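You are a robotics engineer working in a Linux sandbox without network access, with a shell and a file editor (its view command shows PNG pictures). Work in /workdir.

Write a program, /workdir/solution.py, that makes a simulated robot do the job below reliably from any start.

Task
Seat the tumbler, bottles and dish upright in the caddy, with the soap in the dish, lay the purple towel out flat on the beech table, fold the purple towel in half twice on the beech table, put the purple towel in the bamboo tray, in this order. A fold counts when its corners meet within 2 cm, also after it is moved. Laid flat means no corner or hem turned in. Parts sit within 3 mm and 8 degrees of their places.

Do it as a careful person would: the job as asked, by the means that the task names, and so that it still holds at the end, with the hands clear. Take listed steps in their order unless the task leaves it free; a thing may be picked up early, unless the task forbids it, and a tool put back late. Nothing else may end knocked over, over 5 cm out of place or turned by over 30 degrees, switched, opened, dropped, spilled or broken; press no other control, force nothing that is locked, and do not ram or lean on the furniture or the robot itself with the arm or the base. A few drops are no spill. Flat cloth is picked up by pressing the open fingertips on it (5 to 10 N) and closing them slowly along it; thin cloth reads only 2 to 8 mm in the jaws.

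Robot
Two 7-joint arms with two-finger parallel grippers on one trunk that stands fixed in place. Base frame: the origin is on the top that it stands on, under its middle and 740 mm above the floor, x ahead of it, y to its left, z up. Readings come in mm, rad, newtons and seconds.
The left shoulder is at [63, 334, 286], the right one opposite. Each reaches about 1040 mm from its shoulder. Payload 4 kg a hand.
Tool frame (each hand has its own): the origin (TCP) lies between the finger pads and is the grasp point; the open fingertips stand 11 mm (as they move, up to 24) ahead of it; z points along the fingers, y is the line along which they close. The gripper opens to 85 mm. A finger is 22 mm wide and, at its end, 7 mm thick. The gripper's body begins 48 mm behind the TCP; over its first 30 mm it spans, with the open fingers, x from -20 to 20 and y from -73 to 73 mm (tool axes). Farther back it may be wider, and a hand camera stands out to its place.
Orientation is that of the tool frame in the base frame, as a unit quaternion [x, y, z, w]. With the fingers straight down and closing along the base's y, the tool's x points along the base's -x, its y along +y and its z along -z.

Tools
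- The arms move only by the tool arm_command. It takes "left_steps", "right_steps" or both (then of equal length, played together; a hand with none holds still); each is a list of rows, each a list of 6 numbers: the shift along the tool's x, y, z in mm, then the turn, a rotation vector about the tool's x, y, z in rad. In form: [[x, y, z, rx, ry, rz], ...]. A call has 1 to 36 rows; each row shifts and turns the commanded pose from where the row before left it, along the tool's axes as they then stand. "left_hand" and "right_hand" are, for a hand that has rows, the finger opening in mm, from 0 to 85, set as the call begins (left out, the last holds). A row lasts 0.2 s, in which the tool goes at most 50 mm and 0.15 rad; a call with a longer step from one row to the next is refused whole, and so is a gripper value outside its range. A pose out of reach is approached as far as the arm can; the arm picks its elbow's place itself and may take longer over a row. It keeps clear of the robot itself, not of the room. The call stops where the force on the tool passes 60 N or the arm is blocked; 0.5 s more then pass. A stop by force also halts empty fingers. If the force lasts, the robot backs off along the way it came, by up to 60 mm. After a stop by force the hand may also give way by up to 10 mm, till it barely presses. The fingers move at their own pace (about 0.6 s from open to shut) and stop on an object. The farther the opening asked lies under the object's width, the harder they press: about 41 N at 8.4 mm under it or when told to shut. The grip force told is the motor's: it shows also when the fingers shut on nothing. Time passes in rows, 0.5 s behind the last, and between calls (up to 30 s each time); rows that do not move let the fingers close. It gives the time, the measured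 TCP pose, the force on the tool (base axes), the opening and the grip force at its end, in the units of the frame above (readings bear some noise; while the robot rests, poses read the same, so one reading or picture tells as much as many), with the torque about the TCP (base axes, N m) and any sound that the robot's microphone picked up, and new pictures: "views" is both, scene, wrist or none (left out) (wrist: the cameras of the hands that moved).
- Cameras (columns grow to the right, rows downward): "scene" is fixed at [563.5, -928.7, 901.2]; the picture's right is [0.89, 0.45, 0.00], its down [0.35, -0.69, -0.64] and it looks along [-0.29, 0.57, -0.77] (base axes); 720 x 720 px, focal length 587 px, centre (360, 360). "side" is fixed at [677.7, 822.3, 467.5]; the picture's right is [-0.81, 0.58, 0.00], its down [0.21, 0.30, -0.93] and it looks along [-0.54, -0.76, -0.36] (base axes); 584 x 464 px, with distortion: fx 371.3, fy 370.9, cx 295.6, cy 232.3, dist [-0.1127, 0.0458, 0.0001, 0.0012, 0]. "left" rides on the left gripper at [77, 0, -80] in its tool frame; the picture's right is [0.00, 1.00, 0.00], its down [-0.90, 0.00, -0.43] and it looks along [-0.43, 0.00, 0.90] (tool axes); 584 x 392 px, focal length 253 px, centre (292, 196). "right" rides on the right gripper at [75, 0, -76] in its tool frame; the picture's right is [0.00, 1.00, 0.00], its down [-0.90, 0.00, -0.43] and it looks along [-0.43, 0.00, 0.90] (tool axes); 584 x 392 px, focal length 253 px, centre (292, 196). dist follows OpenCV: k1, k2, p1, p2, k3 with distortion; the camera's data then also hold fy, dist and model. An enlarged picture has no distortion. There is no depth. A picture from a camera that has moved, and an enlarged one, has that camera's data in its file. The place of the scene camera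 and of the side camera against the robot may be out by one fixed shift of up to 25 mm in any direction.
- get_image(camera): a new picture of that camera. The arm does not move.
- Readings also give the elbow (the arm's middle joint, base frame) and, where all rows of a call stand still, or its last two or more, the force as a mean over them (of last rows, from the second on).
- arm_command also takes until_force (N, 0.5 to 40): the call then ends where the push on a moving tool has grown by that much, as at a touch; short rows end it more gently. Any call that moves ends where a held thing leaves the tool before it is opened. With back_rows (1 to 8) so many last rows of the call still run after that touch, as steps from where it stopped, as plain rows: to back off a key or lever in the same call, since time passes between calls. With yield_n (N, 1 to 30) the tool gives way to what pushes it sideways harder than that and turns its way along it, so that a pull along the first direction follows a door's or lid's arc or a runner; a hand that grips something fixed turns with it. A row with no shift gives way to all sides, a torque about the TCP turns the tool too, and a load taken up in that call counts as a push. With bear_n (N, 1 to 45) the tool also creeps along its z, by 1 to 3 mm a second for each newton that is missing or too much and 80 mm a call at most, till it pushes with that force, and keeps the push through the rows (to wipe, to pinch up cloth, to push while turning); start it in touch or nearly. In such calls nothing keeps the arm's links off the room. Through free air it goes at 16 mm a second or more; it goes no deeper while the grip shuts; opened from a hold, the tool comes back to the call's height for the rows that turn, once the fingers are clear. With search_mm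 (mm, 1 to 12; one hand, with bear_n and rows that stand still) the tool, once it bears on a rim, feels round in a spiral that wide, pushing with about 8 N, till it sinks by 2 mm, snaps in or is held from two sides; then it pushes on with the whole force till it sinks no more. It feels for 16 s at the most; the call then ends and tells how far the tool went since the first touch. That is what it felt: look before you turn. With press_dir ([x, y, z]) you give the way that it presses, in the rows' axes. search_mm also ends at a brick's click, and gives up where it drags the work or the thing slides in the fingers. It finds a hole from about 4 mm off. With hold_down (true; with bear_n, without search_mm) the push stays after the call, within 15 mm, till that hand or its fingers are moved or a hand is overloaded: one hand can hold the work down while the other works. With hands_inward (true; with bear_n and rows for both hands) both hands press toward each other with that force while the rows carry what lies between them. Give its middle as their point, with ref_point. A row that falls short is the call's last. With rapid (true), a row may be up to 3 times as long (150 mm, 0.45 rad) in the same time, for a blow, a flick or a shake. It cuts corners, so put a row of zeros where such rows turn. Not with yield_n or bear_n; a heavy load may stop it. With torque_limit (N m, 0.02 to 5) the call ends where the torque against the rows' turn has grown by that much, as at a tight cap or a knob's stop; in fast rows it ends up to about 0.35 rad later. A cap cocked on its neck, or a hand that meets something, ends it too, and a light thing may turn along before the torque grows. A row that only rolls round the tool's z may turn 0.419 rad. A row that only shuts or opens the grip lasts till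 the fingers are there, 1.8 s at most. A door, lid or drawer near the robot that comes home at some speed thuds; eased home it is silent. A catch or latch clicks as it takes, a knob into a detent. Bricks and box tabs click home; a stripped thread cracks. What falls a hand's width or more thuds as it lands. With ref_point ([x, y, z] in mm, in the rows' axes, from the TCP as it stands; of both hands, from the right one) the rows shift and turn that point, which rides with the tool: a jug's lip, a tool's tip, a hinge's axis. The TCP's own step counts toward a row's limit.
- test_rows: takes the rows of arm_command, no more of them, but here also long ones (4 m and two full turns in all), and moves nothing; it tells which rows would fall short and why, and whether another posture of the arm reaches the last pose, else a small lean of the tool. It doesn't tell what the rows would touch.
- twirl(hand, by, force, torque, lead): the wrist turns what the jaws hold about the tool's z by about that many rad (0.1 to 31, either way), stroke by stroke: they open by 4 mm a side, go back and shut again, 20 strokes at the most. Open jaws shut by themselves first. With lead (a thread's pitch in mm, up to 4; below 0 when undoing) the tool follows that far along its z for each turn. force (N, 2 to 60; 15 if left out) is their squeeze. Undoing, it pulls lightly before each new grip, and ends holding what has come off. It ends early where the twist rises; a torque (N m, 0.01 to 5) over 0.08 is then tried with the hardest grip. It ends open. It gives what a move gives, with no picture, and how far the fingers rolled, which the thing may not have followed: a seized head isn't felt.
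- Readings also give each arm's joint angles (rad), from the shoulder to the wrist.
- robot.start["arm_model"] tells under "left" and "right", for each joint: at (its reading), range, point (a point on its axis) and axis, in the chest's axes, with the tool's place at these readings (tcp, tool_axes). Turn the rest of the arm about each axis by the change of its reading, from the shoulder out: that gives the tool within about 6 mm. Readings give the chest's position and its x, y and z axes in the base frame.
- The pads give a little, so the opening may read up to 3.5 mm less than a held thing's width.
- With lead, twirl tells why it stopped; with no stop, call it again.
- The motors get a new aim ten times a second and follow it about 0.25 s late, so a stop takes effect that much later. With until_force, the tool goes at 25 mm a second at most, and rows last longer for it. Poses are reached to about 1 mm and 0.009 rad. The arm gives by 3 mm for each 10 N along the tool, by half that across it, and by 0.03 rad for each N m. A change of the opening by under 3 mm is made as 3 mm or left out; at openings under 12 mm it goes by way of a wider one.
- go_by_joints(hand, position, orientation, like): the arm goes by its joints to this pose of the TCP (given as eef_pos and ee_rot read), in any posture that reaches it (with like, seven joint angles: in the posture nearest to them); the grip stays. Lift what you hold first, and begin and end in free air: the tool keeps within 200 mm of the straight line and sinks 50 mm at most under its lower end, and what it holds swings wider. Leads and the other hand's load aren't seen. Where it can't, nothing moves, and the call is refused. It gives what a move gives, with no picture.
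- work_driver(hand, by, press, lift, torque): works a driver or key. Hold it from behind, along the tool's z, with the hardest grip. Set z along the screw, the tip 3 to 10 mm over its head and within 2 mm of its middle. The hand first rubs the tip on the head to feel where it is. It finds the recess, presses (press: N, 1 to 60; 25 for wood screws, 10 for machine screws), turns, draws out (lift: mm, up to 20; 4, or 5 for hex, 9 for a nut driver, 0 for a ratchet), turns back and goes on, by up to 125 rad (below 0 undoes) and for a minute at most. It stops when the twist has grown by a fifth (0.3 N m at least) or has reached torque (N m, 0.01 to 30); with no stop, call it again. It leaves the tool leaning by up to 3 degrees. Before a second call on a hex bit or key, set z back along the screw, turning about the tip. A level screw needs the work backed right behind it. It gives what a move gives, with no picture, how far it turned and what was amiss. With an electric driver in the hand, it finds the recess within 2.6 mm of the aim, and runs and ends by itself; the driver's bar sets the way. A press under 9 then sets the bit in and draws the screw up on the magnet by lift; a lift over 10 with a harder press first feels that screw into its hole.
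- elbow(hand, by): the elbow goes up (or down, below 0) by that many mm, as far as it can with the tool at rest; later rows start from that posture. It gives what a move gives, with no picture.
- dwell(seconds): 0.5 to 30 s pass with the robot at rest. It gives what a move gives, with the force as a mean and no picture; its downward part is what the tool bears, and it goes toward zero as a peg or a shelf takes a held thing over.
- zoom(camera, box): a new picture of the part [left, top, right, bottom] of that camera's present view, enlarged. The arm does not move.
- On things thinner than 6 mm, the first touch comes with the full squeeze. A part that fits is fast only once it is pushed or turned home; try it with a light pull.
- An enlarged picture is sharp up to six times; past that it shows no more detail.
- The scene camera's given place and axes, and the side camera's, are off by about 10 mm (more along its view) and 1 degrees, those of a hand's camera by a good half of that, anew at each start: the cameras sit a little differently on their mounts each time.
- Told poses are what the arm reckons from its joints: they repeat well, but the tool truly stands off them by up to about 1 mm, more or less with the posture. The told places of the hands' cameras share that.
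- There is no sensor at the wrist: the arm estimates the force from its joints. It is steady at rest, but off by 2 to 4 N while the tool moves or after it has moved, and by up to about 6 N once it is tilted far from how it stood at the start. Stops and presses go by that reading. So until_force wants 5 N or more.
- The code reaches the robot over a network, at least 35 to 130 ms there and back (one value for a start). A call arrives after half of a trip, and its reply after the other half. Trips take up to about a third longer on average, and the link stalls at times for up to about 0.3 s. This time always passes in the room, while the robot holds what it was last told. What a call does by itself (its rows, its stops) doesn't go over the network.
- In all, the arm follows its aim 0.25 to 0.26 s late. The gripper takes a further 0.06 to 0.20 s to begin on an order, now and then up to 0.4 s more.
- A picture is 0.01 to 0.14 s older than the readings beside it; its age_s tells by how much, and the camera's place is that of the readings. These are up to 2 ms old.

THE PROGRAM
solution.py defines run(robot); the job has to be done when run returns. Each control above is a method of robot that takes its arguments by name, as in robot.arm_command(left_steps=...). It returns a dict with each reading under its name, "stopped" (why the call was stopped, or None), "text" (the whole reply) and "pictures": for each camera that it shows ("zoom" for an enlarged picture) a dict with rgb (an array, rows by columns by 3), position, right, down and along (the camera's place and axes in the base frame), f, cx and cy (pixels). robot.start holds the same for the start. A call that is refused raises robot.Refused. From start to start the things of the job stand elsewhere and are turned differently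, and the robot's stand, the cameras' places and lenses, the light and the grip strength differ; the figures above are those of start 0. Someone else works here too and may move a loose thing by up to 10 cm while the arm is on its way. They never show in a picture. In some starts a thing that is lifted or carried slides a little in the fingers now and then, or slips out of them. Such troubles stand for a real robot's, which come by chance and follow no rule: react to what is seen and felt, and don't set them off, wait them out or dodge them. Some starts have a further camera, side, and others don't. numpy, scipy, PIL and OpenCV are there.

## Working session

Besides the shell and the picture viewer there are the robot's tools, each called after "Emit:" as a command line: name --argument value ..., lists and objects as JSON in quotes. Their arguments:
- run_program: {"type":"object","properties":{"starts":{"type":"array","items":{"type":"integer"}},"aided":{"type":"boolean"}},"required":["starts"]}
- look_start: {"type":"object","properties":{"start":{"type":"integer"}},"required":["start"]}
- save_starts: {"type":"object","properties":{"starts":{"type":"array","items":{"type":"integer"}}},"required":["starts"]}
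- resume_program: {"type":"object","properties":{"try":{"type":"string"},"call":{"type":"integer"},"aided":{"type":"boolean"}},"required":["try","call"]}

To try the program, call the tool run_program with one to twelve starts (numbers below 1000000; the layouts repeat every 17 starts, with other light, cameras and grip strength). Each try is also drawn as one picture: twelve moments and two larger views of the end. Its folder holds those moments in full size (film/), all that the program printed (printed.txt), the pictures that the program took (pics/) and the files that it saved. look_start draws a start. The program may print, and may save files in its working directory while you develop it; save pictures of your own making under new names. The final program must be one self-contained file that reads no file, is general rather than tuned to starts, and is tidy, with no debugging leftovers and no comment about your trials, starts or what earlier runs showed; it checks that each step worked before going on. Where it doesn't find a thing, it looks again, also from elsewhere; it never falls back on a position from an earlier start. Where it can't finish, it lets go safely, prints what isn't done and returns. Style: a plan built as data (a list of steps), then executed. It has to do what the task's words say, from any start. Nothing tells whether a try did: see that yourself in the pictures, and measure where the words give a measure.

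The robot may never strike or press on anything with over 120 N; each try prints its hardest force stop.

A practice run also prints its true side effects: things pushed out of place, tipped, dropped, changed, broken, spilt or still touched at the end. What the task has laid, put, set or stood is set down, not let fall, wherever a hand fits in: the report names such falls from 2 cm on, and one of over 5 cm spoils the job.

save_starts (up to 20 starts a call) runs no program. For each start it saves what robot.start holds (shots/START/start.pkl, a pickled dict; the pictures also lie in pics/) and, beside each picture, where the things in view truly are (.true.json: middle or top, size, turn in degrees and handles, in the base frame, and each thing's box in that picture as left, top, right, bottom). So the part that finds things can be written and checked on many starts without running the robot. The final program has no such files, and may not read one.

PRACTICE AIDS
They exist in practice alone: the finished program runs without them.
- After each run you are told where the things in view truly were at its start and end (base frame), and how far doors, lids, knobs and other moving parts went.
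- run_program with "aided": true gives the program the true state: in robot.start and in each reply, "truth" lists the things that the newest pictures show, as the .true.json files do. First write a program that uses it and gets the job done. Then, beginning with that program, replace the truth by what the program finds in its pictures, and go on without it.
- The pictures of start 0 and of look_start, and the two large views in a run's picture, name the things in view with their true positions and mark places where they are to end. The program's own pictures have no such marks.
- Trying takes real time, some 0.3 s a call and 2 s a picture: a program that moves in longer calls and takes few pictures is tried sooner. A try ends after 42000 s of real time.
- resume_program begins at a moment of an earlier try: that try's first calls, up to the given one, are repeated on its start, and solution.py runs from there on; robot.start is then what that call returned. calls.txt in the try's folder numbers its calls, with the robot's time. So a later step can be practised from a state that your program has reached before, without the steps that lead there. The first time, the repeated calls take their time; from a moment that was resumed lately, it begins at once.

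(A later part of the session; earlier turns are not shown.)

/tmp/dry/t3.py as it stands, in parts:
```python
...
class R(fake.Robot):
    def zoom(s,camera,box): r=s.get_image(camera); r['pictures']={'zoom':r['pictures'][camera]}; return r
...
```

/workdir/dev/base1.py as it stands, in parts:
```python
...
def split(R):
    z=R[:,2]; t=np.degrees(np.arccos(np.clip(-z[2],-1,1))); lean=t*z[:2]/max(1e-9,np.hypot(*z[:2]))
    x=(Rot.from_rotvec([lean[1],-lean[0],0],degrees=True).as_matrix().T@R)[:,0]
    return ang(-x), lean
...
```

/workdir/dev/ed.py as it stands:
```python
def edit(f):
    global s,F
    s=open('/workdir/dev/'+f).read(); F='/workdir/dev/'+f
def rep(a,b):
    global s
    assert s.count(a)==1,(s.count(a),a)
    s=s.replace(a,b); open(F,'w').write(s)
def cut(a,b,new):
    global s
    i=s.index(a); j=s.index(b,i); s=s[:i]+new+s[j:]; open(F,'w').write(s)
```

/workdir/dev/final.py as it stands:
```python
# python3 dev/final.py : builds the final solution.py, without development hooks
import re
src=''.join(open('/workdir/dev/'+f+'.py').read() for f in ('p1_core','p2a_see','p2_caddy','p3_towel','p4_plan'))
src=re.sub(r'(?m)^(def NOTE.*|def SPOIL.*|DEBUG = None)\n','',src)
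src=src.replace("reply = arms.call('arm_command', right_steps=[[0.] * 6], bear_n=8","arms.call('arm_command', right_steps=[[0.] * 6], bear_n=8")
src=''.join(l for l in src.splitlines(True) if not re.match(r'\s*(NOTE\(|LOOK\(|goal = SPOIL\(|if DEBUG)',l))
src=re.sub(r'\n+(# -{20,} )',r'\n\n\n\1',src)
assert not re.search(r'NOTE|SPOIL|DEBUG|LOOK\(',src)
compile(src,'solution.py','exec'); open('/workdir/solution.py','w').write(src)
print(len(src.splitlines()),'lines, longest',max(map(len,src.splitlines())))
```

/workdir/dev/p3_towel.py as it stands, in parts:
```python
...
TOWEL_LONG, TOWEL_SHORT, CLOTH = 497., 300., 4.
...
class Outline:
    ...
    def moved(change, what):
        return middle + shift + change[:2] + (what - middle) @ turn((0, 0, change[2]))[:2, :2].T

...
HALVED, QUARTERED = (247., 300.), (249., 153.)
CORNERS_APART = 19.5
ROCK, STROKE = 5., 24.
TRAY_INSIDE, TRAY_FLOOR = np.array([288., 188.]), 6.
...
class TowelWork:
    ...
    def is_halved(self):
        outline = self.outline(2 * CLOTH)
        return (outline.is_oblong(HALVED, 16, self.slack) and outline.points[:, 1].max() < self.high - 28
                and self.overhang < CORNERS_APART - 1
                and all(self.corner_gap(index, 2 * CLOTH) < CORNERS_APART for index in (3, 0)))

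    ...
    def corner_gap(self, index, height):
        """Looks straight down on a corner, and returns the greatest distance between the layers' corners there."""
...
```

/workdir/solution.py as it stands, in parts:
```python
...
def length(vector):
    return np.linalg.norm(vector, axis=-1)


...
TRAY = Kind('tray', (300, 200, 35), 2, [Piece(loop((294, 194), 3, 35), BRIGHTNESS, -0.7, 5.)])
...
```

View /tmp/fa.png

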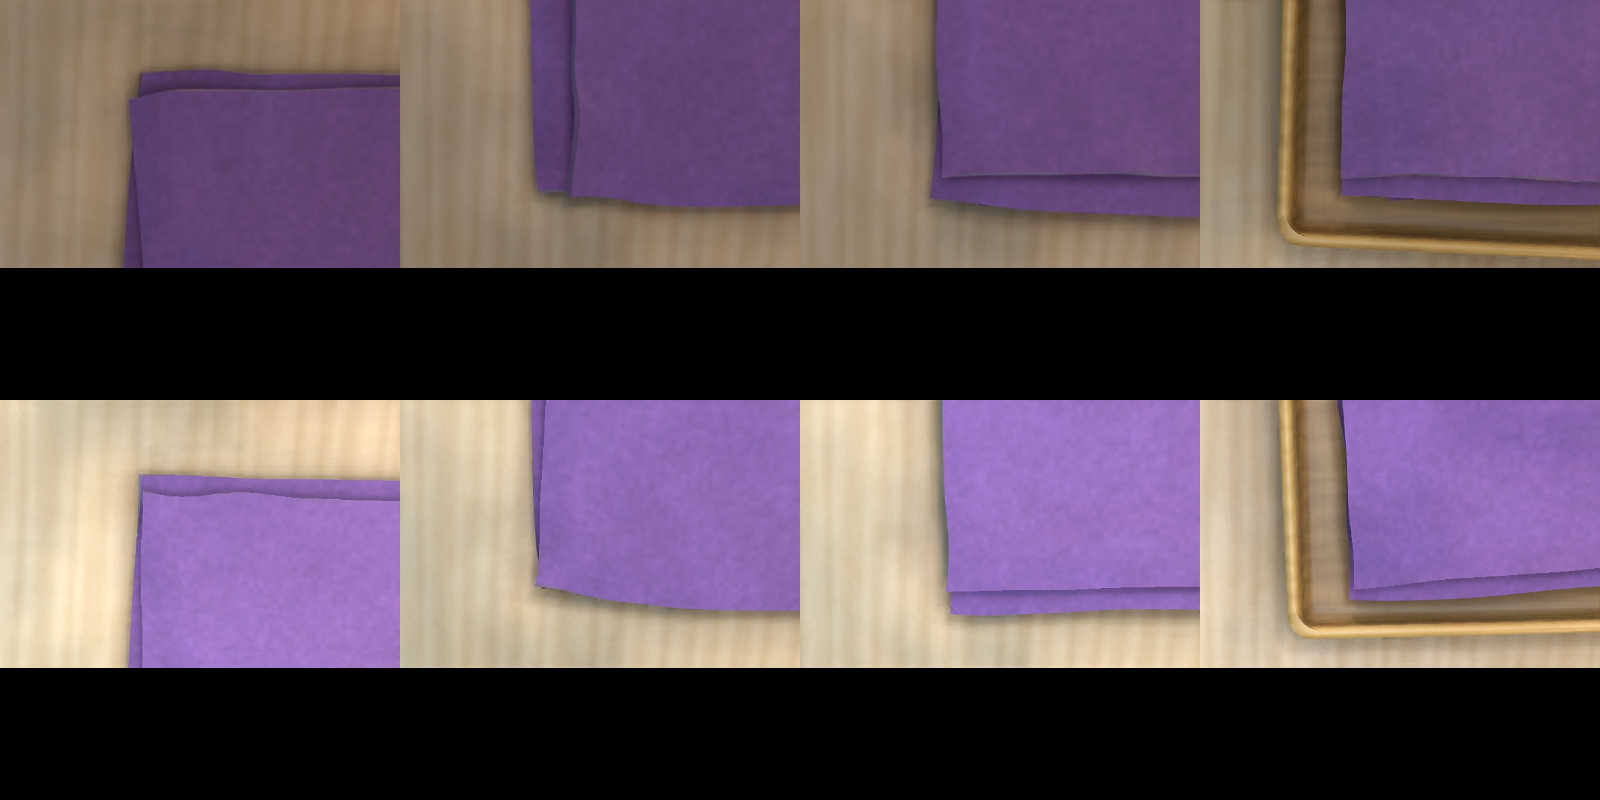

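Emit:
save_starts --starts '[0]'

```text
shots/0: start.pkl, pics/000_scene.true.json, pics/000_right.true.json, pics/000_left.true.json, pics/000_side.true.json
```

```bash
cd /workdir; for s in 109 110 111 112 113 114 115 116 117 118; do d=runs/041_start$s; echo $s $(tail -2 $d/printed.txt | head -1 | cut -d' ' -f1) first $(stat -c %y $d/solution.py | cut -c12-19) last $(stat -c %y $d/printed.txt | cut -c12-19); done; grep -n "overhang\|stagger" dev/p3_towel.py | cut -c1-170
```

```text
109 2090 first 14:09:49 last 19:43:05
110 1832 first 14:10:32 last 18:28:01
111 1063 first 14:09:49 last 16:37:08
112 587 first 14:10:32 last 15:09:53
113 646 first 14:09:46 last 15:16:50
114 1805 first 14:10:30 last 18:04:35
115 810 first 14:09:49 last 15:43:03
116 612 first 14:09:49 last 15:10:17
117 819 first 14:09:49 last 15:25:52
118 628 first 14:10:26 last 15:15:59
198:def layer_corners(view, corner, sides, height, stagger):
201:    is taken to end `stagger` short of them along the first side."""
216:    points = np.vstack([np.linalg.solve([[1, -slant_a], [-slant_b, 1]], [a, b]), *tips, tips[3] + (stagger, 0)])
290:        self.overhang = 0.                      # how far the last fold juts out over the corners that it hides
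291:        self.stagger = 0.                       # how far apart the corners were that the second fold covers
706:        self.overhang = np.inf
709:        NOTE('overhang', *(laid - moved(far)))
710:        self.overhang = length(laid - moved(far))[fold.layers - 1:].max()
731:        rear, self.stagger = self.outline().quadrangle()[[0, 3]].mean(axis=0), 0.
737:                and self.overhang < CORNERS_APART - 1
742:        self.stagger = np.ptp(self.corners[0][:-1, 0])
751:        return self.overhang < CORNERS_APART - 3 and self.outline(3 * CLOTH).is_oblong(QUARTERED, 17, self.slack)
772:            self.corners[index] = layer_corners(view, corner, sides, height, self.stagger)
840:                and self.overhang < CORNERS_APART - 3 and self.corner_gap(0, TRAY_FLOOR + 4 * CLOTH) < CORNERS_APART)
```

```bash
cd /workdir; cp dev/p3_towel.py dev/old/p3_before_c.py; python3 - <<'E'
exec(open('/workdir/dev/ed.py').read())
edit('p3_towel.py')
rep("""CORNERS_APART = 19.5
""","""CORNERS_APART, HIDDEN_APART = 19.5, 15.5     # corners that can't be seen again need room to shift
""")
rep("length(laid - moved(far))[fold.layers - 1:].max()","length(laid - moved(far)).max()")
rep("""                and all(self.corner_gap(index, 2 * CLOTH) < CORNERS_APART for index in (3, 0)))""",
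"""                and self.corner_gap(3, 2 * CLOTH) < CORNERS_APART and self.corner_gap(0, 2 * CLOTH) < HIDDEN_APART - 1)""")
rep("return self.overhang < CORNERS_APART - 3 and self.outline","return self.overhang < HIDDEN_APART and self.outline")
rep("and self.overhang < CORNERS_APART - 3 and self.corner_gap(0, TRAY","and self.overhang < HIDDEN_APART and self.corner_gap(0, TRAY")
E
python3 dev/final.py; diff dev/old/final_b.py solution.py; awk 'length>132' solution.py | wc -l; python3 -m pyflakes solution.py 2>/dev/null | head; cd /tmp/dry; timeout 400 python3 t3f.py 1 2>&1 | tail -8
```

```text
2129 lines, longest 132
1469c1469
< CORNERS_APART = 19.5
---
> CORNERS_APART, HIDDEN_APART = 19.5, 15.5     # corners that can't be seen again need room to shift
1937c1937
<         self.overhang = length(laid - moved(far))[fold.layers - 1:].max()
---
>         self.overhang = length(laid - moved(far)).max()
1963c1963
<                 and all(self.corner_gap(index, 2 * CLOTH) < CORNERS_APART for index in (3, 0)))
---
>                 and self.corner_gap(3, 2 * CLOTH) < CORNERS_APART and self.corner_gap(0, 2 * CLOTH) < HIDDEN_APART - 1)
1976c1976
<         return self.overhang < CORNERS_APART - 3 and self.outline(3 * CLOTH).is_oblong(QUARTERED, 17, self.slack)
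---
>         return self.overhang < HIDDEN_APART and self.outline(3 * CLOTH).is_oblong(QUARTERED, 17, self.slack)
2063c2063
<                 and self.overhang < CORNERS_APART - 3 and self.corner_gap(0, TRAY_FLOOR + 4 * CLOTH) < CORNERS_APART)
---
>                 and self.overhang < HIDDEN_APART and self.corner_gap(0, TRAY_FLOOR + 4 * CLOTH) < CORNERS_APART)
0
127 s, done: fold the towel in half
154 s, done: fold the towel in half again
174 s, done: put the towel in the tray
175 s, done: free the view of the caddy
177 s, done: see that the parts still sit in the caddy
178 s, done: take the hands clear
The job is done.
0 calls
```

```bash
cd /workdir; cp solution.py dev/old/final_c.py
```

```text
(no output)
```

Emit:
run_program --starts '[119,120,121,122,123,124]' --aided false

```text
start 119: the program ran to its end; ended at 2119 s after 1027 calls; force stops 0; side effects: none; picture: runs/043_start119/film.png
truly, at the start (base frame, mm): bamboo caddy middle [273.0, -367.0, 22.0], turned -72.0 degrees; teal tumbler middle [206.0, -563.0, 50.0], turned -65.0 degrees; travel bottle middle [280.0, -485.0, 47.0], turned 92.0 degrees; travel bottle middle [292.0, -544.0, 47.0], turned 147.0 degrees; travel bottle middle [409.0, -617.0, 15.0], turned -173.0 degrees; china soap dish middle [475.0, -508.0, 15.0], turned 10.0 degrees; pink guest soap middle [357.0, -483.0, 20.0], turned 92.0 degrees; purple towel middle [302.0, -131.0, 22.0], its own corners [[408.0, -120.0, 3.0], [247.0, -200.0, 3.0], [180.0, -142.0, 14.0], [431.0, -62.0, 5.0]], 25% lying open; beech table top [180.0, -105.0, 0.0], turned 90.0 degrees; towel tray top [390.0, 270.0, 6.0], turned 80.0 degrees; bamboo tray middle [390.0, 270.0, 18.0], turned 80.0 degrees; grey parts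 board middle [331.0, -464.0, 3.0], turned 92.0 degrees
truly, at the end (base frame, mm): bamboo caddy middle [280.0, -369.0, 22.0], turned -72.0 degrees; teal tumbler middle [380.0, -337.0, 62.0], turned 2.0 degrees; travel bottle middle [318.0, -339.0, 59.0], turned 128.0 degrees; travel bottle middle [295.0, -382.0, 59.0], turned -153.0 degrees; travel bottle middle [250.0, -361.0, 59.0], turned 160.0 degrees; china soap dish middle [191.0, -398.0, 27.0], turned 108.0 degrees; pink guest soap middle [190.0, -399.0, 37.0], turned 108.0 degrees; purple towel middle [384.0, 265.0, 19.0], its own corners [[257.0, 229.0, 34.0], [256.0, 218.0, 20.0], [254.0, 221.0, 14.0], [258.0, 223.0, 9.0]], 24% lying open; beech table top [180.0, -105.0, 0.0], turned 90.0 degrees; towel tray top [389.0, 269.0, 6.0], turned 81.0 degrees; bamboo tray middle [389.0, 269.0, 18.0], turned 81.0 degrees; grey parts board middle [331.0, -464.0, 3.0], turned 92.0 degrees
16 s, done: calibrate the hand cameras
60 s, done: find the caddy and its parts
94 s, done: seat part 1 of 6 in the caddy
123 s, done: seat part 2 of 6 in the caddy
160 s, done: seat part 3 of 6 in the caddy
188 s, done: seat part 4 of 6 in the caddy
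239 s, done: seat part 5 of 6 in the caddy
269 s, done: seat part 6 of 6 in the caddy
278 s, done: find the tray
482 s, done: lay the towel out flat
519 s, done: fold the towel in half
572 s, done: fold the towel in half again
Step "lay the towel out flat": no corner lies next to the held one
Step "lay the towel out flat": the left hand fell short of [ 102. -179.   35.]
1073 s, done: lay the towel out flat
1118 s, done: fold the towel in half
1358 s, done: lay the towel out flat
Step "lay the towel out flat": no two opposite corners were caught
Step "lay the towel out flat": no corner lies next to the held one
Step "lay the towel out flat": the way is not clear
1974 s, done: lay the towel out flat
2014 s, done: fold the towel in half
2051 s, done: fold the towel in half again
2107 s, done: put the towel in the tray
2112 s, done: free the view of the caddy
2116 s, done: see that the parts still sit in the caddy
2119 s, done: take the hands clear
The job is done.

start 120: the program ran to its end; ended at 2488 s after 1207 calls; force stops 0; side effects: none; picture: runs/043_start120/film.png
truly, at the start (base frame, mm): bamboo caddy middle [273.0, -390.0, 22.0], turned -100.0 degrees; teal tumbler middle [225.0, -599.0, 47.0], turned 7.0 degrees; travel bottle middle [301.0, -490.0, 47.0], turned 90.0 degrees; travel bottle middle [388.0, -548.0, 47.0], turned 101.0 degrees; travel bottle middle [498.0, -631.0, 15.0], turned -6.0 degrees; china soap dish middle [471.0, -516.0, 15.0], turned 90.0 degrees; pink guest soap middle [378.0, -491.0, 20.0], turned 90.0 degrees; purple towel middle [302.0, -131.0, 22.0], its own corners [[408.0, -120.0, 3.0], [247.0, -200.0, 3.0], [180.0, -143.0, 14.0], [431.0, -62.0, 5.0]], 25% lying open; beech table top [180.0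, -105.0, 0.0], turned 90.0 degrees; towel tray top [396.0, 253.0, 6.0], turned 91.0 degrees; grey parts board middle [354.0, -471.0, 3.0], turned 90.0 degrees
truly, at the end (base frame, mm): bamboo caddy middle [281.0, -386.0, 22.0], turned -99.0 degrees; teal tumbler middle [384.0, -401.0, 62.0], turned 68.0 degrees; travel bottle middle [329.0, -377.0, 59.0], turned 116.0 degrees; travel bottle middle [289.0, -404.0, 59.0], turned 130.0 degrees; travel bottle middle [258.0, -366.0, 59.0], turned 71.0 degrees; china soap dish middle [187.0, -372.0, 27.0], turned 81.0 degrees; pink guest soap middle [187.0, -372.0, 37.0], turned -99.0 degrees; purple towel middle [392.0, 253.0, 17.0], its own corners [[268.0, 198.0, 32.0], [270.0, 182.0, 19.0], [275.0, 184.0, 14.0], [273.0, 189.0, 9.0]], 26% lying open; beech table top [180.0, -105.0, 0.0], turned 90.0 degrees; towel tray top [394.0, 256.0, 6.0], turned 91.0 degrees; bamboo tray middle [394.0, 256.0, 18.0], turned 91.0 degrees; grey parts board middle [354.0, -470.0, 3.0], turned 90.0 degrees
truly, parts that move: boot dryer key slides from 0 (shut) to 4 (open) mm: -0 at the start, -0 to -0 on the way, -0 at the end
16 s, done: calibrate the hand cameras
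60 s, done: find the caddy and its parts
103 s, done: seat part 1 of 6 in the caddy
139 s, done: seat part 2 of 6 in the caddy
177 s, done: seat part 3 of 6 in the caddy
206 s, done: seat part 4 of 6 in the caddy
235 s, done: seat part 5 of 6 in the caddy
265 s, done: seat part 6 of 6 in the caddy
274 s, done: find the tray
446 s, done: lay the towel out flat
488 s, done: fold the towel in half
538 s, done: fold the towel in half again
Step "lay the towel out flat": no two opposite corners were caught
Step "lay the towel out flat": no corner lies next to the held one
Step "lay the towel out flat": stopped in row 16 (left hand): the held thing left the tool; the commanded pose is now the measured one
Step "lay the towel out flat": no corner lies next to the held one
1518 s, done: lay the towel out flat
1558 s, done: fold the towel in half
Step "lay the towel out flat": no corner lies next to the held one
Step "lay the towel out flat": no corner lies next to the held one
2342 s, done: lay the towel out flat
2381 s, done: fold the towel in half
2417 s, done: fold the towel in half again
2476 s, done: put the towel in the tray
2479 s, done: free the view of the caddy
2484 s, done: see that the parts still sit in the caddy
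2488 s, done: take the hands clear
The job is done.

start 121: the program ran to its end; ended at 605 s after 303 calls; force stops 0; side effects: none; picture: runs/043_start121/film.png
truly, at the start (base frame, mm): bamboo caddy middle [384.0, -378.0, 22.0], turned 85.0 degrees; teal tumbler middle [220.0, -476.0, 50.0], turned 62.0 degrees; travel bottle middle [325.0, -457.0, 47.0], turned 85.0 degrees; travel bottle middle [421.0, -540.0, 47.0], turned -1.0 degrees; travel bottle middle [367.0, -536.0, 47.0], turned -9.0 degrees; china soap dish middle [525.0, -496.0, 15.0], turned 113.0 degrees; pink guest soap middle [402.0, -464.0, 20.0], turned 85.0 degrees; purple towel middle [302.0, -131.0, 22.0], its own corners [[408.0, -120.0, 3.0], [247.0, -200.0, 3.0], [180.0, -143.0, 14.0], [431.0, -62.0, 5.0]], 25% lying open; beech table top [180.0, -105.0, 0.0], turned 90.0 degrees; towel tray top [380.0, 256.0, 6.0], turned 88.0 degrees; grey parts board middle [378.0, -442.0, 3.0], turned 85.0 degrees
truly, at the end (base frame, mm): bamboo caddy middle [385.0, -377.0, 22.0], turned 86.0 degrees; teal tumbler middle [281.0, -369.0, 62.0], turned 107.0 degrees; travel bottle middle [376.0, -360.0, 59.0], turned 103.0 degrees; travel bottle middle [338.0, -390.0, 59.0], turned 39.0 degrees; travel bottle middle [410.0, -396.0, 59.0], turned 2.0 degrees; china soap dish middle [480.0, -384.0, 27.0], turned 86.0 degrees; pink guest soap middle [481.0, -385.0, 37.0], turned 86.0 degrees; purple towel middle [379.0, 252.0, 19.0], its own corners [[262.0, 183.0, 18.0], [260.0, 186.0, 10.0], [257.0, 194.0, 31.0], [264.0, 181.0, 24.0]], 25% lying open; beech table top [180.0, -105.0, 0.0], turned 90.0 degrees; towel tray top [379.0, 255.0, 6.0], turned 89.0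 degrees; bamboo tray middle [379.0, 255.0, 18.0], turned 89.0 degrees; grey parts board middle [379.0, -442.0, 3.0], turned 85.0 degrees
truly, parts that move: boot dryer key slides from 0 (shut) to 4 (open) mm: -0 at the start, -0 to -0 on the way, -0 at the end
16 s, done: calibrate the hand cameras
61 s, done: find the caddy and its parts
90 s, done: seat part 1 of 6 in the caddy
120 s, done: seat part 2 of 6 in the caddy
148 s, done: seat part 3 of 6 in the caddy
178 s, done: seat part 4 of 6 in the caddy
247 s, done: seat part 5 of 6 in the caddy
278 s, done: seat part 6 of 6 in the caddy
286 s, done: find the tray
459 s, done: lay the towel out flat
500 s, done: fold the towel in half
535 s, done: fold the towel in half again
592 s, done: put the towel in the tray
596 s, done: free the view of the caddy
601 s, done: see that the parts still sit in the caddy
605 s, done: take the hands clear
The job is done.

start 122: the program ran to its end; ended at 570 s after 290 calls; force stops 0; side effects: none; picture: runs/043_start122/film.png
truly, at the start (base frame, mm): bamboo caddy middle [319.0, -377.0, 22.0], turned 66.0 degrees; teal tumbler middle [243.0, -520.0, 50.0], turned 90.0 degrees; travel bottle middle [244.0, -629.0, 15.0], turned 175.0 degrees; travel bottle middle [322.0, -598.0, 41.0], turned 22.0 degrees; travel bottle middle [313.0, -526.0, 47.0], turned -18.0 degrees; china soap dish middle [413.0, -574.0, 15.0], turned 148.0 degrees; pink guest soap middle [529.0, -596.0, 16.0], turned -77.0 degrees; purple towel middle [302.0, -131.0, 22.0], its own corners [[408.0, -120.0, 3.0], [247.0, -200.0, 3.0], [180.0, -143.0, 14.0], [431.0, -62.0, 5.0]], 25% lying open; towel tray top [399.0, 254.0, 6.0], turned 91.0 degrees; grey parts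 board middle [368.0, -474.0, 3.0], turned 90.0 degrees; bamboo tray middle [399.0, 254.0, 18.0], turned 91.0 degrees
truly, at the end (base frame, mm): bamboo caddy middle [320.0, -376.0, 22.0], turned 66.0 degrees; teal tumbler middle [224.0, -335.0, 62.0], turned 133.0 degrees; travel bottle middle [316.0, -357.0, 59.0], turned 47.0 degrees; travel bottle middle [272.0, -372.0, 59.0], turned 55.0 degrees; travel bottle middle [338.0, -401.0, 59.0], turned -18.0 degrees; china soap dish middle [407.0, -414.0, 27.0], turned -113.0 degrees; pink guest soap middle [408.0, -414.0, 37.0], turned -113.0 degrees; purple towel middle [394.0, 248.0, 19.0], its own corners [[280.0, 180.0, 15.0], [273.0, 182.0, 9.0], [275.0, 186.0, 30.0], [278.0, 177.0, 20.0]], 27% lying open; beech table top [180.0, -105.0, 0.0], turned 90.0 degrees; towel tray top [398.0, 253.0, 6.0], turned 91.0 degrees; bamboo tray middle [398.0, 253.0, 18.0], turned 91.0 degrees; grey parts board middle [367.0, -474.0, 3.0], turned 90.0 degrees
16 s, done: calibrate the hand cameras
58 s, done: find the caddy and its parts
87 s, done: seat part 1 of 6 in the caddy
124 s, done: seat part 2 of 6 in the caddy
153 s, done: seat part 3 of 6 in the caddy
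182 s, done: seat part 4 of 6 in the caddy
213 s, done: seat part 5 of 6 in the caddy
243 s, done: seat part 6 of 6 in the caddy
250 s, done: find the tray
410 s, done: lay the towel out flat
452 s, done: fold the towel in half
502 s, done: fold the towel in half again
556 s, done: put the towel in the tray
563 s, done: free the view of the caddy
567 s, done: see that the parts still sit in the caddy
570 s, done: take the hands clear
The job is done.

start 123: the program ran to its end; ended at 2352 s after 1195 calls; force stops 0; side effects: none; picture: runs/043_start123/film.png
truly, at the start (base frame, mm): bamboo caddy middle [351.0, -465.0, 22.0], turned 88.0 degrees; teal tumbler middle [221.0, -568.0, 50.0], turned 88.0 degrees; travel bottle middle [398.0, -678.0, 41.0], turned -75.0 degrees; travel bottle middle [373.0, -626.0, 47.0], turned 178.0 degrees; travel bottle middle [349.0, -544.0, 47.0], turned 53.0 degrees; china soap dish middle [510.0, -590.0, 14.0], turned 12.0 degrees; pink guest soap middle [87.0, -694.0, 14.0], turned -4.0 degrees; purple towel middle [302.0, -231.0, 22.0], its own corners [[408.0, -220.0, 3.0], [247.0, -300.0, 3.0], [180.0, -243.0, 14.0], [431.0, -162.0, 5.0]], 25% lying open; beech table top [180.0, -205.0, 0.0], turned 90.0 degrees; towel tray top [400.0, 165.0, 6.0], turned 92.0 degrees; boot dryer key middle [-136.0, -940.0, 190.0], slid to -0.0 (shut 0.0, open 4.0); bamboo tray middle [400.0, 165.0, 18.0], turned 92.0 degrees; grey parts board middle [348.0, -529.0, 3.0], turned 88.0 degrees
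truly, at the end (base frame, mm): bamboo caddy middle [351.0, -465.0, 22.0], turned 88.0 degrees; teal tumbler middle [245.0, -461.0, 62.0], turned 107.0 degrees; travel bottle middle [341.0, -449.0, 59.0], turned -31.0 degrees; travel bottle middle [376.0, -481.0, 59.0], turned -177.0 degrees; travel bottle middle [304.0, -479.0, 59.0], turned 65.0 degrees; china soap dish middle [446.0, -468.0, 27.0], turned 88.0 degrees; pink guest soap middle [446.0, -468.0, 37.0], turned 89.0 degrees; purple towel middle [398.0, 149.0, 20.0], its own corners [[279.0, 88.0, 9.0], [284.0, 83.0, 12.0], [279.0, 79.0, 23.0], [281.0, 90.0, 27.0]], 25% lying open; beech table top [180.0, -205.0, 0.0], turned 90.0 degrees; towel tray top [401.0, 159.0, 6.0], turned 92.0 degrees; bamboo tray middle [401.0, 159.0, 18.0], turned 92.0 degrees; grey parts board middle [348.0, -528.0, 3.0], turned 88.0 degrees
truly, parts that move: boot dryer key slides from 0 (shut) to 4 (open) mm: -0 at the start, -0 to -0 on the way, -0 at the end
18 s, done: calibrate the hand cameras
60 s, done: find the caddy and its parts
89 s, done: seat part 1 of 6 in the caddy
118 s, done: seat part 2 of 6 in the caddy
147 s, done: seat part 3 of 6 in the caddy
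176 s, done: seat part 4 of 6 in the caddy
Step "seat part 5 of 6 in the caddy": stopped in row 4 (right hand): the held thing left the tool; the commanded pose is now the measured one
241 s, done: seat part 5 of 6 in the caddy
271 s, done: seat part 6 of 6 in the caddy
279 s, done: find the tray
457 s, done: lay the towel out flat
497 s, done: fold the towel in half
545 s, done: fold the towel in half again
779 s, done: lay the towel out flat
823 s, done: fold the towel in half
855 s, done: fold the towel in half again
Step "lay the towel out flat": no two opposite corners were caught
Step "lay the towel out flat": no two opposite corners were caught
Step "lay the towel out flat": no corner lies next to the held one
1538 s, done: lay the towel out flat
1580 s, done: fold the towel in half
1664 s, done: fold the towel in half again
Step "lay the towel out flat": no corner lies next to the held one
2208 s, done: lay the towel out flat
2248 s, done: fold the towel in half
2282 s, done: fold the towel in half again
2338 s, done: put the towel in the tray
2341 s, done: free the view of the caddy
2348 s, done: see that the parts still sit in the caddy
2352 s, done: take the hands clear
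The job is done.

start 124: the program ran to its end; ended at 628 s after 334 calls; force stops 0; side effects: none; picture: runs/043_start124/film.png
truly, at the start (base frame, mm): bamboo caddy middle [277.0, -403.0, 22.0], turned 101.0 degrees; teal tumbler middle [189.0, -601.0, 48.0], turned -87.0 degrees; travel bottle middle [278.0, -512.0, 47.0], turned 110.0 degrees; travel bottle middle [311.0, -570.0, 47.0], turned 101.0 degrees; travel bottle middle [498.0, -469.0, 47.0], turned -6.0 degrees; china soap dish middle [472.0, -572.0, 14.0], turned -66.0 degrees; pink guest soap middle [374.0, -494.0, 20.0], turned 101.0 degrees; purple towel middle [302.0, -131.0, 22.0], its own corners [[408.0, -120.0, 3.0], [247.0, -200.0, 3.0], [180.0, -142.0, 14.0], [431.0, -62.0, 5.0]], 25% lying open; beech table top [180.0, -105.0, 0.0], turned 90.0 degrees; towel tray top [402.0, 273.0, 6.0], turned 94.0 degrees; grey parts board middle [346.0, -480.0, 3.0], turned 101.0 degrees
truly, at the end (base frame, mm): bamboo caddy middle [277.0, -403.0, 22.0], turned 101.0 degrees; teal tumbler middle [173.0, -422.0, 62.0], turned -27.0 degrees; travel bottle middle [265.0, -389.0, 59.0], turned 138.0 degrees; travel bottle middle [235.0, -427.0, 59.0], turned 175.0 degrees; travel bottle middle [305.0, -413.0, 59.0], turned -7.0 degrees; china soap dish middle [371.0, -385.0, 27.0], turned -79.0 degrees; pink guest soap middle [373.0, -384.0, 37.0], turned 101.0 degrees; purple towel middle [399.0, 275.0, 18.0], its own corners [[291.0, 199.0, 15.0], [286.0, 200.0, 9.0], [279.0, 207.0, 29.0], [288.0, 195.0, 24.0]], 27% lying open; beech table top [180.0, -105.0, 0.0], turned 90.0 degrees; towel tray top [402.0, 272.0, 6.0], turned 94.0 degrees; bamboo tray middle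 [402.0, 272.0, 18.0], turned 94.0 degrees; grey parts board middle [346.0, -479.0, 3.0], turned 101.0 degrees
truly, parts that move: boot dryer key slides from 0 (shut) to 4 (open) mm: -0 at the start, -0 to -0 on the way, -0 at the end
16 s, done: calibrate the hand cameras
58 s, done: find the caddy and its parts
88 s, done: seat part 1 of 6 in the caddy
116 s, done: seat part 2 of 6 in the caddy
145 s, done: seat part 3 of 6 in the caddy
172 s, done: seat part 4 of 6 in the caddy
Step "seat part 5 of 6 in the caddy": stopped in row 5 (right hand): the held thing left the tool; the commanded pose is now the measured one
240 s, done: seat part 5 of 6 in the caddy
268 s, done: seat part 6 of 6 in the caddy
277 s, done: find the tray
453 s, done: lay the towel out flat
491 s, done: fold the towel in half
558 s, done: fold the towel in half again
614 s, done: put the towel in the tray
620 s, done: free the view of the caddy
624 s, done: see that the parts still sit in the caddy
628 s, done: take the hands clear
The job is done.
```

```bash
cd /workdir; cmp solution.py runs/043_start124/solution.py && cmp solution.py dev/old/final_c.py && echo "solution.py is the file that ran"; python3 - <<'E'
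import numpy as np, itertools, cv2
T={119:dict(c=(280,-369,-72),t=(380,-337),b=[(318,-339),(295,-382),(250,-361)],d=(191,-398,108),s=(190,-399,108),w=[[257,229,34],[256,218,20],[254,221,14],[258,223,9]]),
120:dict(c=(281,-386,-99),t=(384,-401),b=[(329,-377),(289,-404),(258,-366)],d=(187,-372,81),s=(187,-372,-99),w=[[268,198,32],[270,182,19],[275,184,14],[273,189,9]]),
121:dict(c=(385,-377,86),t=(281,-369),b=[(376,-360),(338,-390),(410,-396)],d=(480,-384,86),s=(481,-385,86),w=[[262,183,18],[260,186,10],[257,194,31],[264,181,24]]),
122:dict(c=(320,-376,66),t=(224,-335),b=[(316,-357),(272,-372),(338,-401)],d=(407,-414,-113),s=(408,-414,-113),w=[[280,180,15],[273,182,9],[275,186,30],[278,177,20]]),
123:dict(c=(351,-465,88),t=(245,-461),b=[(341,-449),(376,-481),(304,-479)],d=(446,-468,88),s=(446,-468,89),w=[[279,88,9],[284,83,12],[279,79,23],[281,90,27]]),
124:dict(c=(277,-403,101),t=(173,-422),b=[(265,-389),(235,-427),(305,-413)],d=(371,-385,-79),s=(373,-384,101),w=[[291,199,15],[286,200,9],[279,207,29],[288,195,24]])}
for s,v in T.items():
    a=np.radians(v['c'][2]+90); R=np.array([[np.cos(a),-np.sin(a)],[np.sin(a),np.cos(a)]]); loc=lambda p:(np.array(p[:2])-v['c'][:2])@R
    rings=np.array([(-25.5,16),(10.5,-16),(46.5,16)])
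    eb=[np.linalg.norm(rings-loc(p),axis=1).min() for p in v['b']]
    w=np.array(v['w'],float); g2=max(np.linalg.norm(p[:2]-q[:2]) for p,q in itertools.combinations(w,2)); g3=max(np.linalg.norm(p-q) for p,q in itertools.combinations(w,2))
    print(s,'tumbler %.1f'%np.linalg.norm(loc(v['t'])-(105,0)),'bottles',np.round(eb,1),'dish %.1f'%np.linalg.norm(loc(v['d'])-(-94.5,0)),'soap-dish %.1f'%np.linalg.norm(np.subtract(v['s'][:2],v['d'][:2])),'| corners from above %.1f, with height %.1f'%(g2,g3))
ims=[]
for s in T:
    import glob
    f=sorted(glob.glob(f'runs/043_start{s}/pics/*zoom.png'))[-3]; a=cv2.imread(f); a=cv2.resize(a,(520,349)); cv2.putText(a,str(s),(8,28),0,0.9,(255,255,255),2); ims.append(a)
cv2.imwrite('/tmp/ends.png',np.vstack([np.hstack(ims[:3]),np.hstack(ims[3:])]))
E
grep -n "NOTE\|LOOK\|truth\|open(\|pickle\|imwrite" solution.py | grep -v "brush_open\|def .*open" | head
```

```text
solution.py is the file that ran
119 tumbler 0.5 bottles [1.3 1.  1. ] dish 0.9 soap-dish 1.4 | corners from above 11.0, with height 25.7
120 tumbler 1.6 bottles [0.6 0.6 0.4] dish 1.0 soap-dish 0.0 | corners from above 16.1, with height 25.2
121 tumbler 1.0 bottles [0.5 0.6 1.4] dish 0.8 soap-dish 1.4 | corners from above 14.8, with height 22.7
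122 tumbler 1.7 bottles [0.9 1.  1.2] dish 0.8 soap-dish 1.0 | corners from above 9.5, with height 21.5
123 tumbler 1.1 bottles [0.4 0.9 0.4] dish 0.6 soap-dish 0.0 | corners from above 11.2, with height 18.2
124 tumbler 1.4 bottles [1.4 0.8 0.8] dish 1.2 soap-dish 2.2 | corners from above 15.0, with height 22.3
744:FINGER_ROOM, SQUEEZE, LOOK_HEIGHT = 16., 6., 215.
831:    def look_at(self, points, heights=(LOOK_HEIGHT, LOOK_HEIGHT)):
851:        if self.arms.position(RIGHT)[2] > LOOK_HEIGHT - 10 and not self.way_back:
853:        for low in (p for p in (self.arms.pose(RIGHT), pose) if p.position[2] < LOOK_HEIGHT - 30):
854:            highs = [Pose(np.r_[low.position[:2], LOOK_HEIGHT - 15], low.yaw, share * low.lean) for share in (1, 0.75, 0.5, 0.25)]
1116:                 if not part.seated and self.seat_is_open(first, [p for p in others if not first.same(p)] + [seat])]
1128:        shut_in = not self.seat_is_open(first, self.others(first)) and self.seat_is_open(first, [])
1644:        paths = {hand: [self.arms.shifted(hand, 70 * UP), self.arms.in_the_open(hand, 260)] for hand in hands}
```

View /tmp/ends.png

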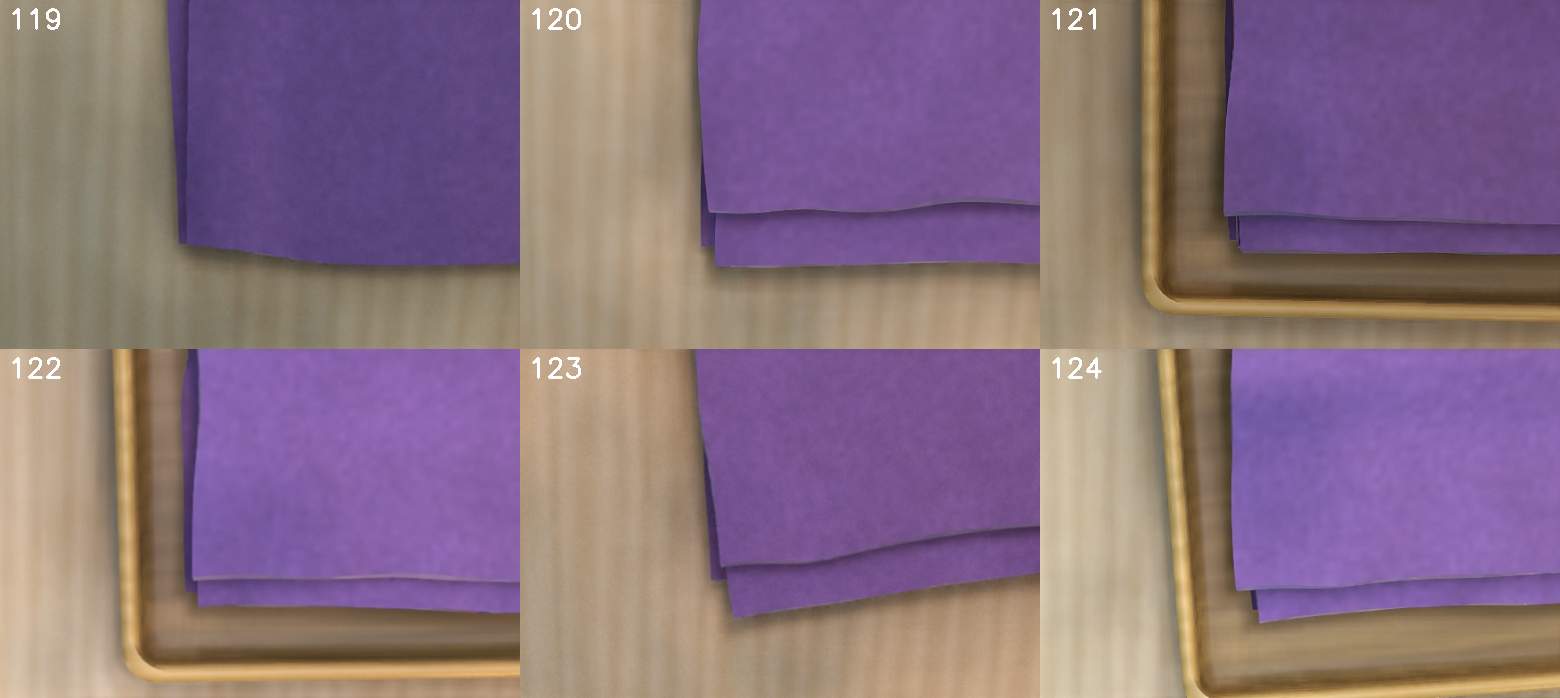

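View /workdir/runs/043_start120/film.png

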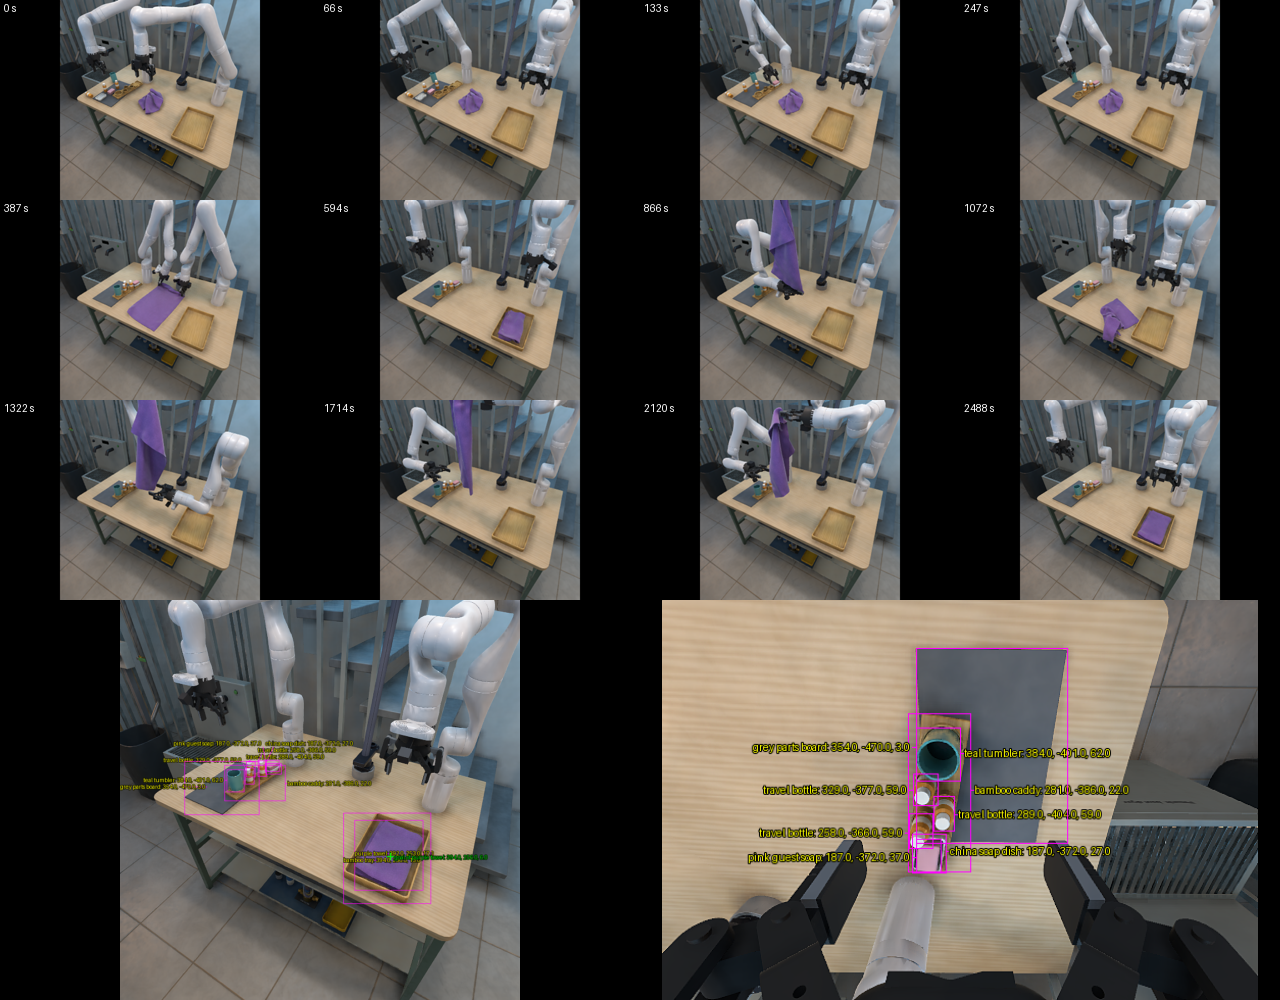

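```bash
cd /workdir; python3 - <<'E'
import cv2, glob, os, numpy as np
ims=[]
for s in (119,120,123):
    f=sorted(glob.glob(f'runs/043_start{s}/pics/*zoom.png'),key=lambda p:int(os.path.basename(p).split('_')[0]))[-3]
    a=cv2.resize(cv2.imread(f),(520,349)); cv2.putText(a,str(s),(8,28),0,0.9,(255,255,255),2); ims.append(a)
cv2.imwrite('/tmp/ends2.png',np.hstack(ims))
E
for d in runs/041_start11[5-8] runs/043_start*; do echo "== $d  flat x$(grep -c 'done: lay the towel' $d/printed.txt)  $(tail -2 $d/printed.txt | head -1 | cut -d, -f1)"; grep -v "s, done:\|job is done" $d/printed.txt | cut -c1-130 | sort | uniq -c; done
```

```text
== runs/041_start115  flat x2  810 s
      1 Step "fold the towel in half": stopped in row 6 (left hand): the held thing left the tool; the commanded pose is now the measured 
      1 Step "lay the towel out flat": stopped in row 3 (left hand): the held thing left the tool; the commanded pose is now the measured 
== runs/041_start116  flat x1  612 s
      1 Step "seat part 2 of 6 in the caddy": the soap has been moved
== runs/041_start117  flat x1  819 s
      2 Step "seat part 6 of 6 in the caddy": the caddy is not where it was
      1 Step "seat part 6 of 6 in the caddy": the hand finds no way to move the bottle
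== runs/041_start118  flat x1  628 s
== runs/043_start119  flat x4  2119 s
      2 Step "lay the towel out flat": no corner lies next to the held one
      1 Step "lay the towel out flat": no two opposite corners were caught
      1 Step "lay the towel out flat": the left hand fell short of [ 102. -179.   35.]
      1 Step "lay the towel out flat": the way is not clear
== runs/043_start120  flat x3  2488 s
      4 Step "lay the towel out flat": no corner lies next to the held one
      1 Step "lay the towel out flat": no two opposite corners were caught
      1 Step "lay the towel out flat": stopped in row 16 (left hand): the held thing left the tool; the commanded pose is now the measured
== runs/043_start121  flat x1  605 s
== runs/043_start122  flat x1  570 s
== runs/043_start123  flat x4  2352 s
      2 Step "lay the towel out flat": no corner lies next to the held one
      2 Step "lay the towel out flat": no two opposite corners were caught
      1 Step "seat part 5 of 6 in the caddy": stopped in row 4 (right hand): the held thing left the tool; the commanded pose is now the m
== runs/043_start124  flat x1  628 s
      1 Step "seat part 5 of 6 in the caddy": stopped in row 5 (right hand): the held thing left the tool; the commanded pose is now the m
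```

View /tmp/ends2.png

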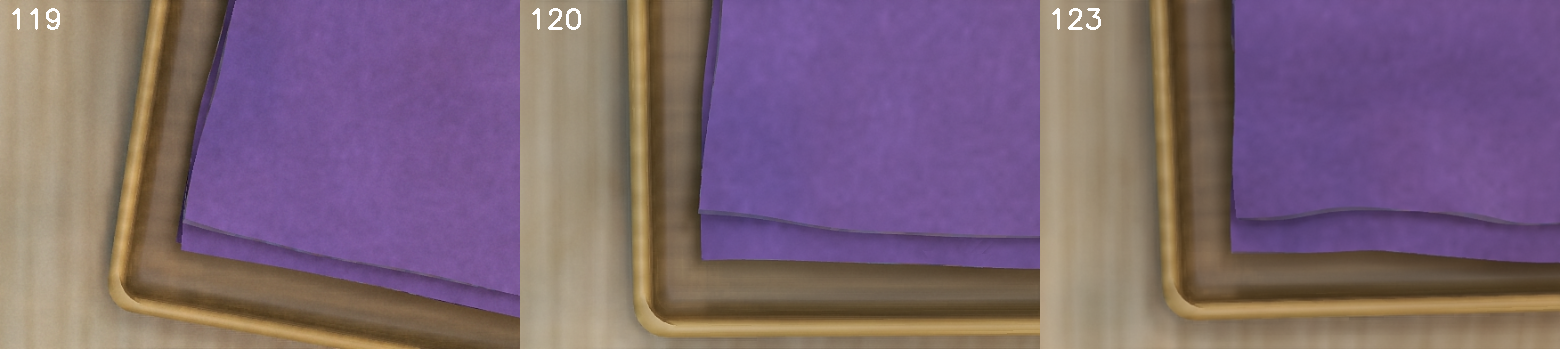

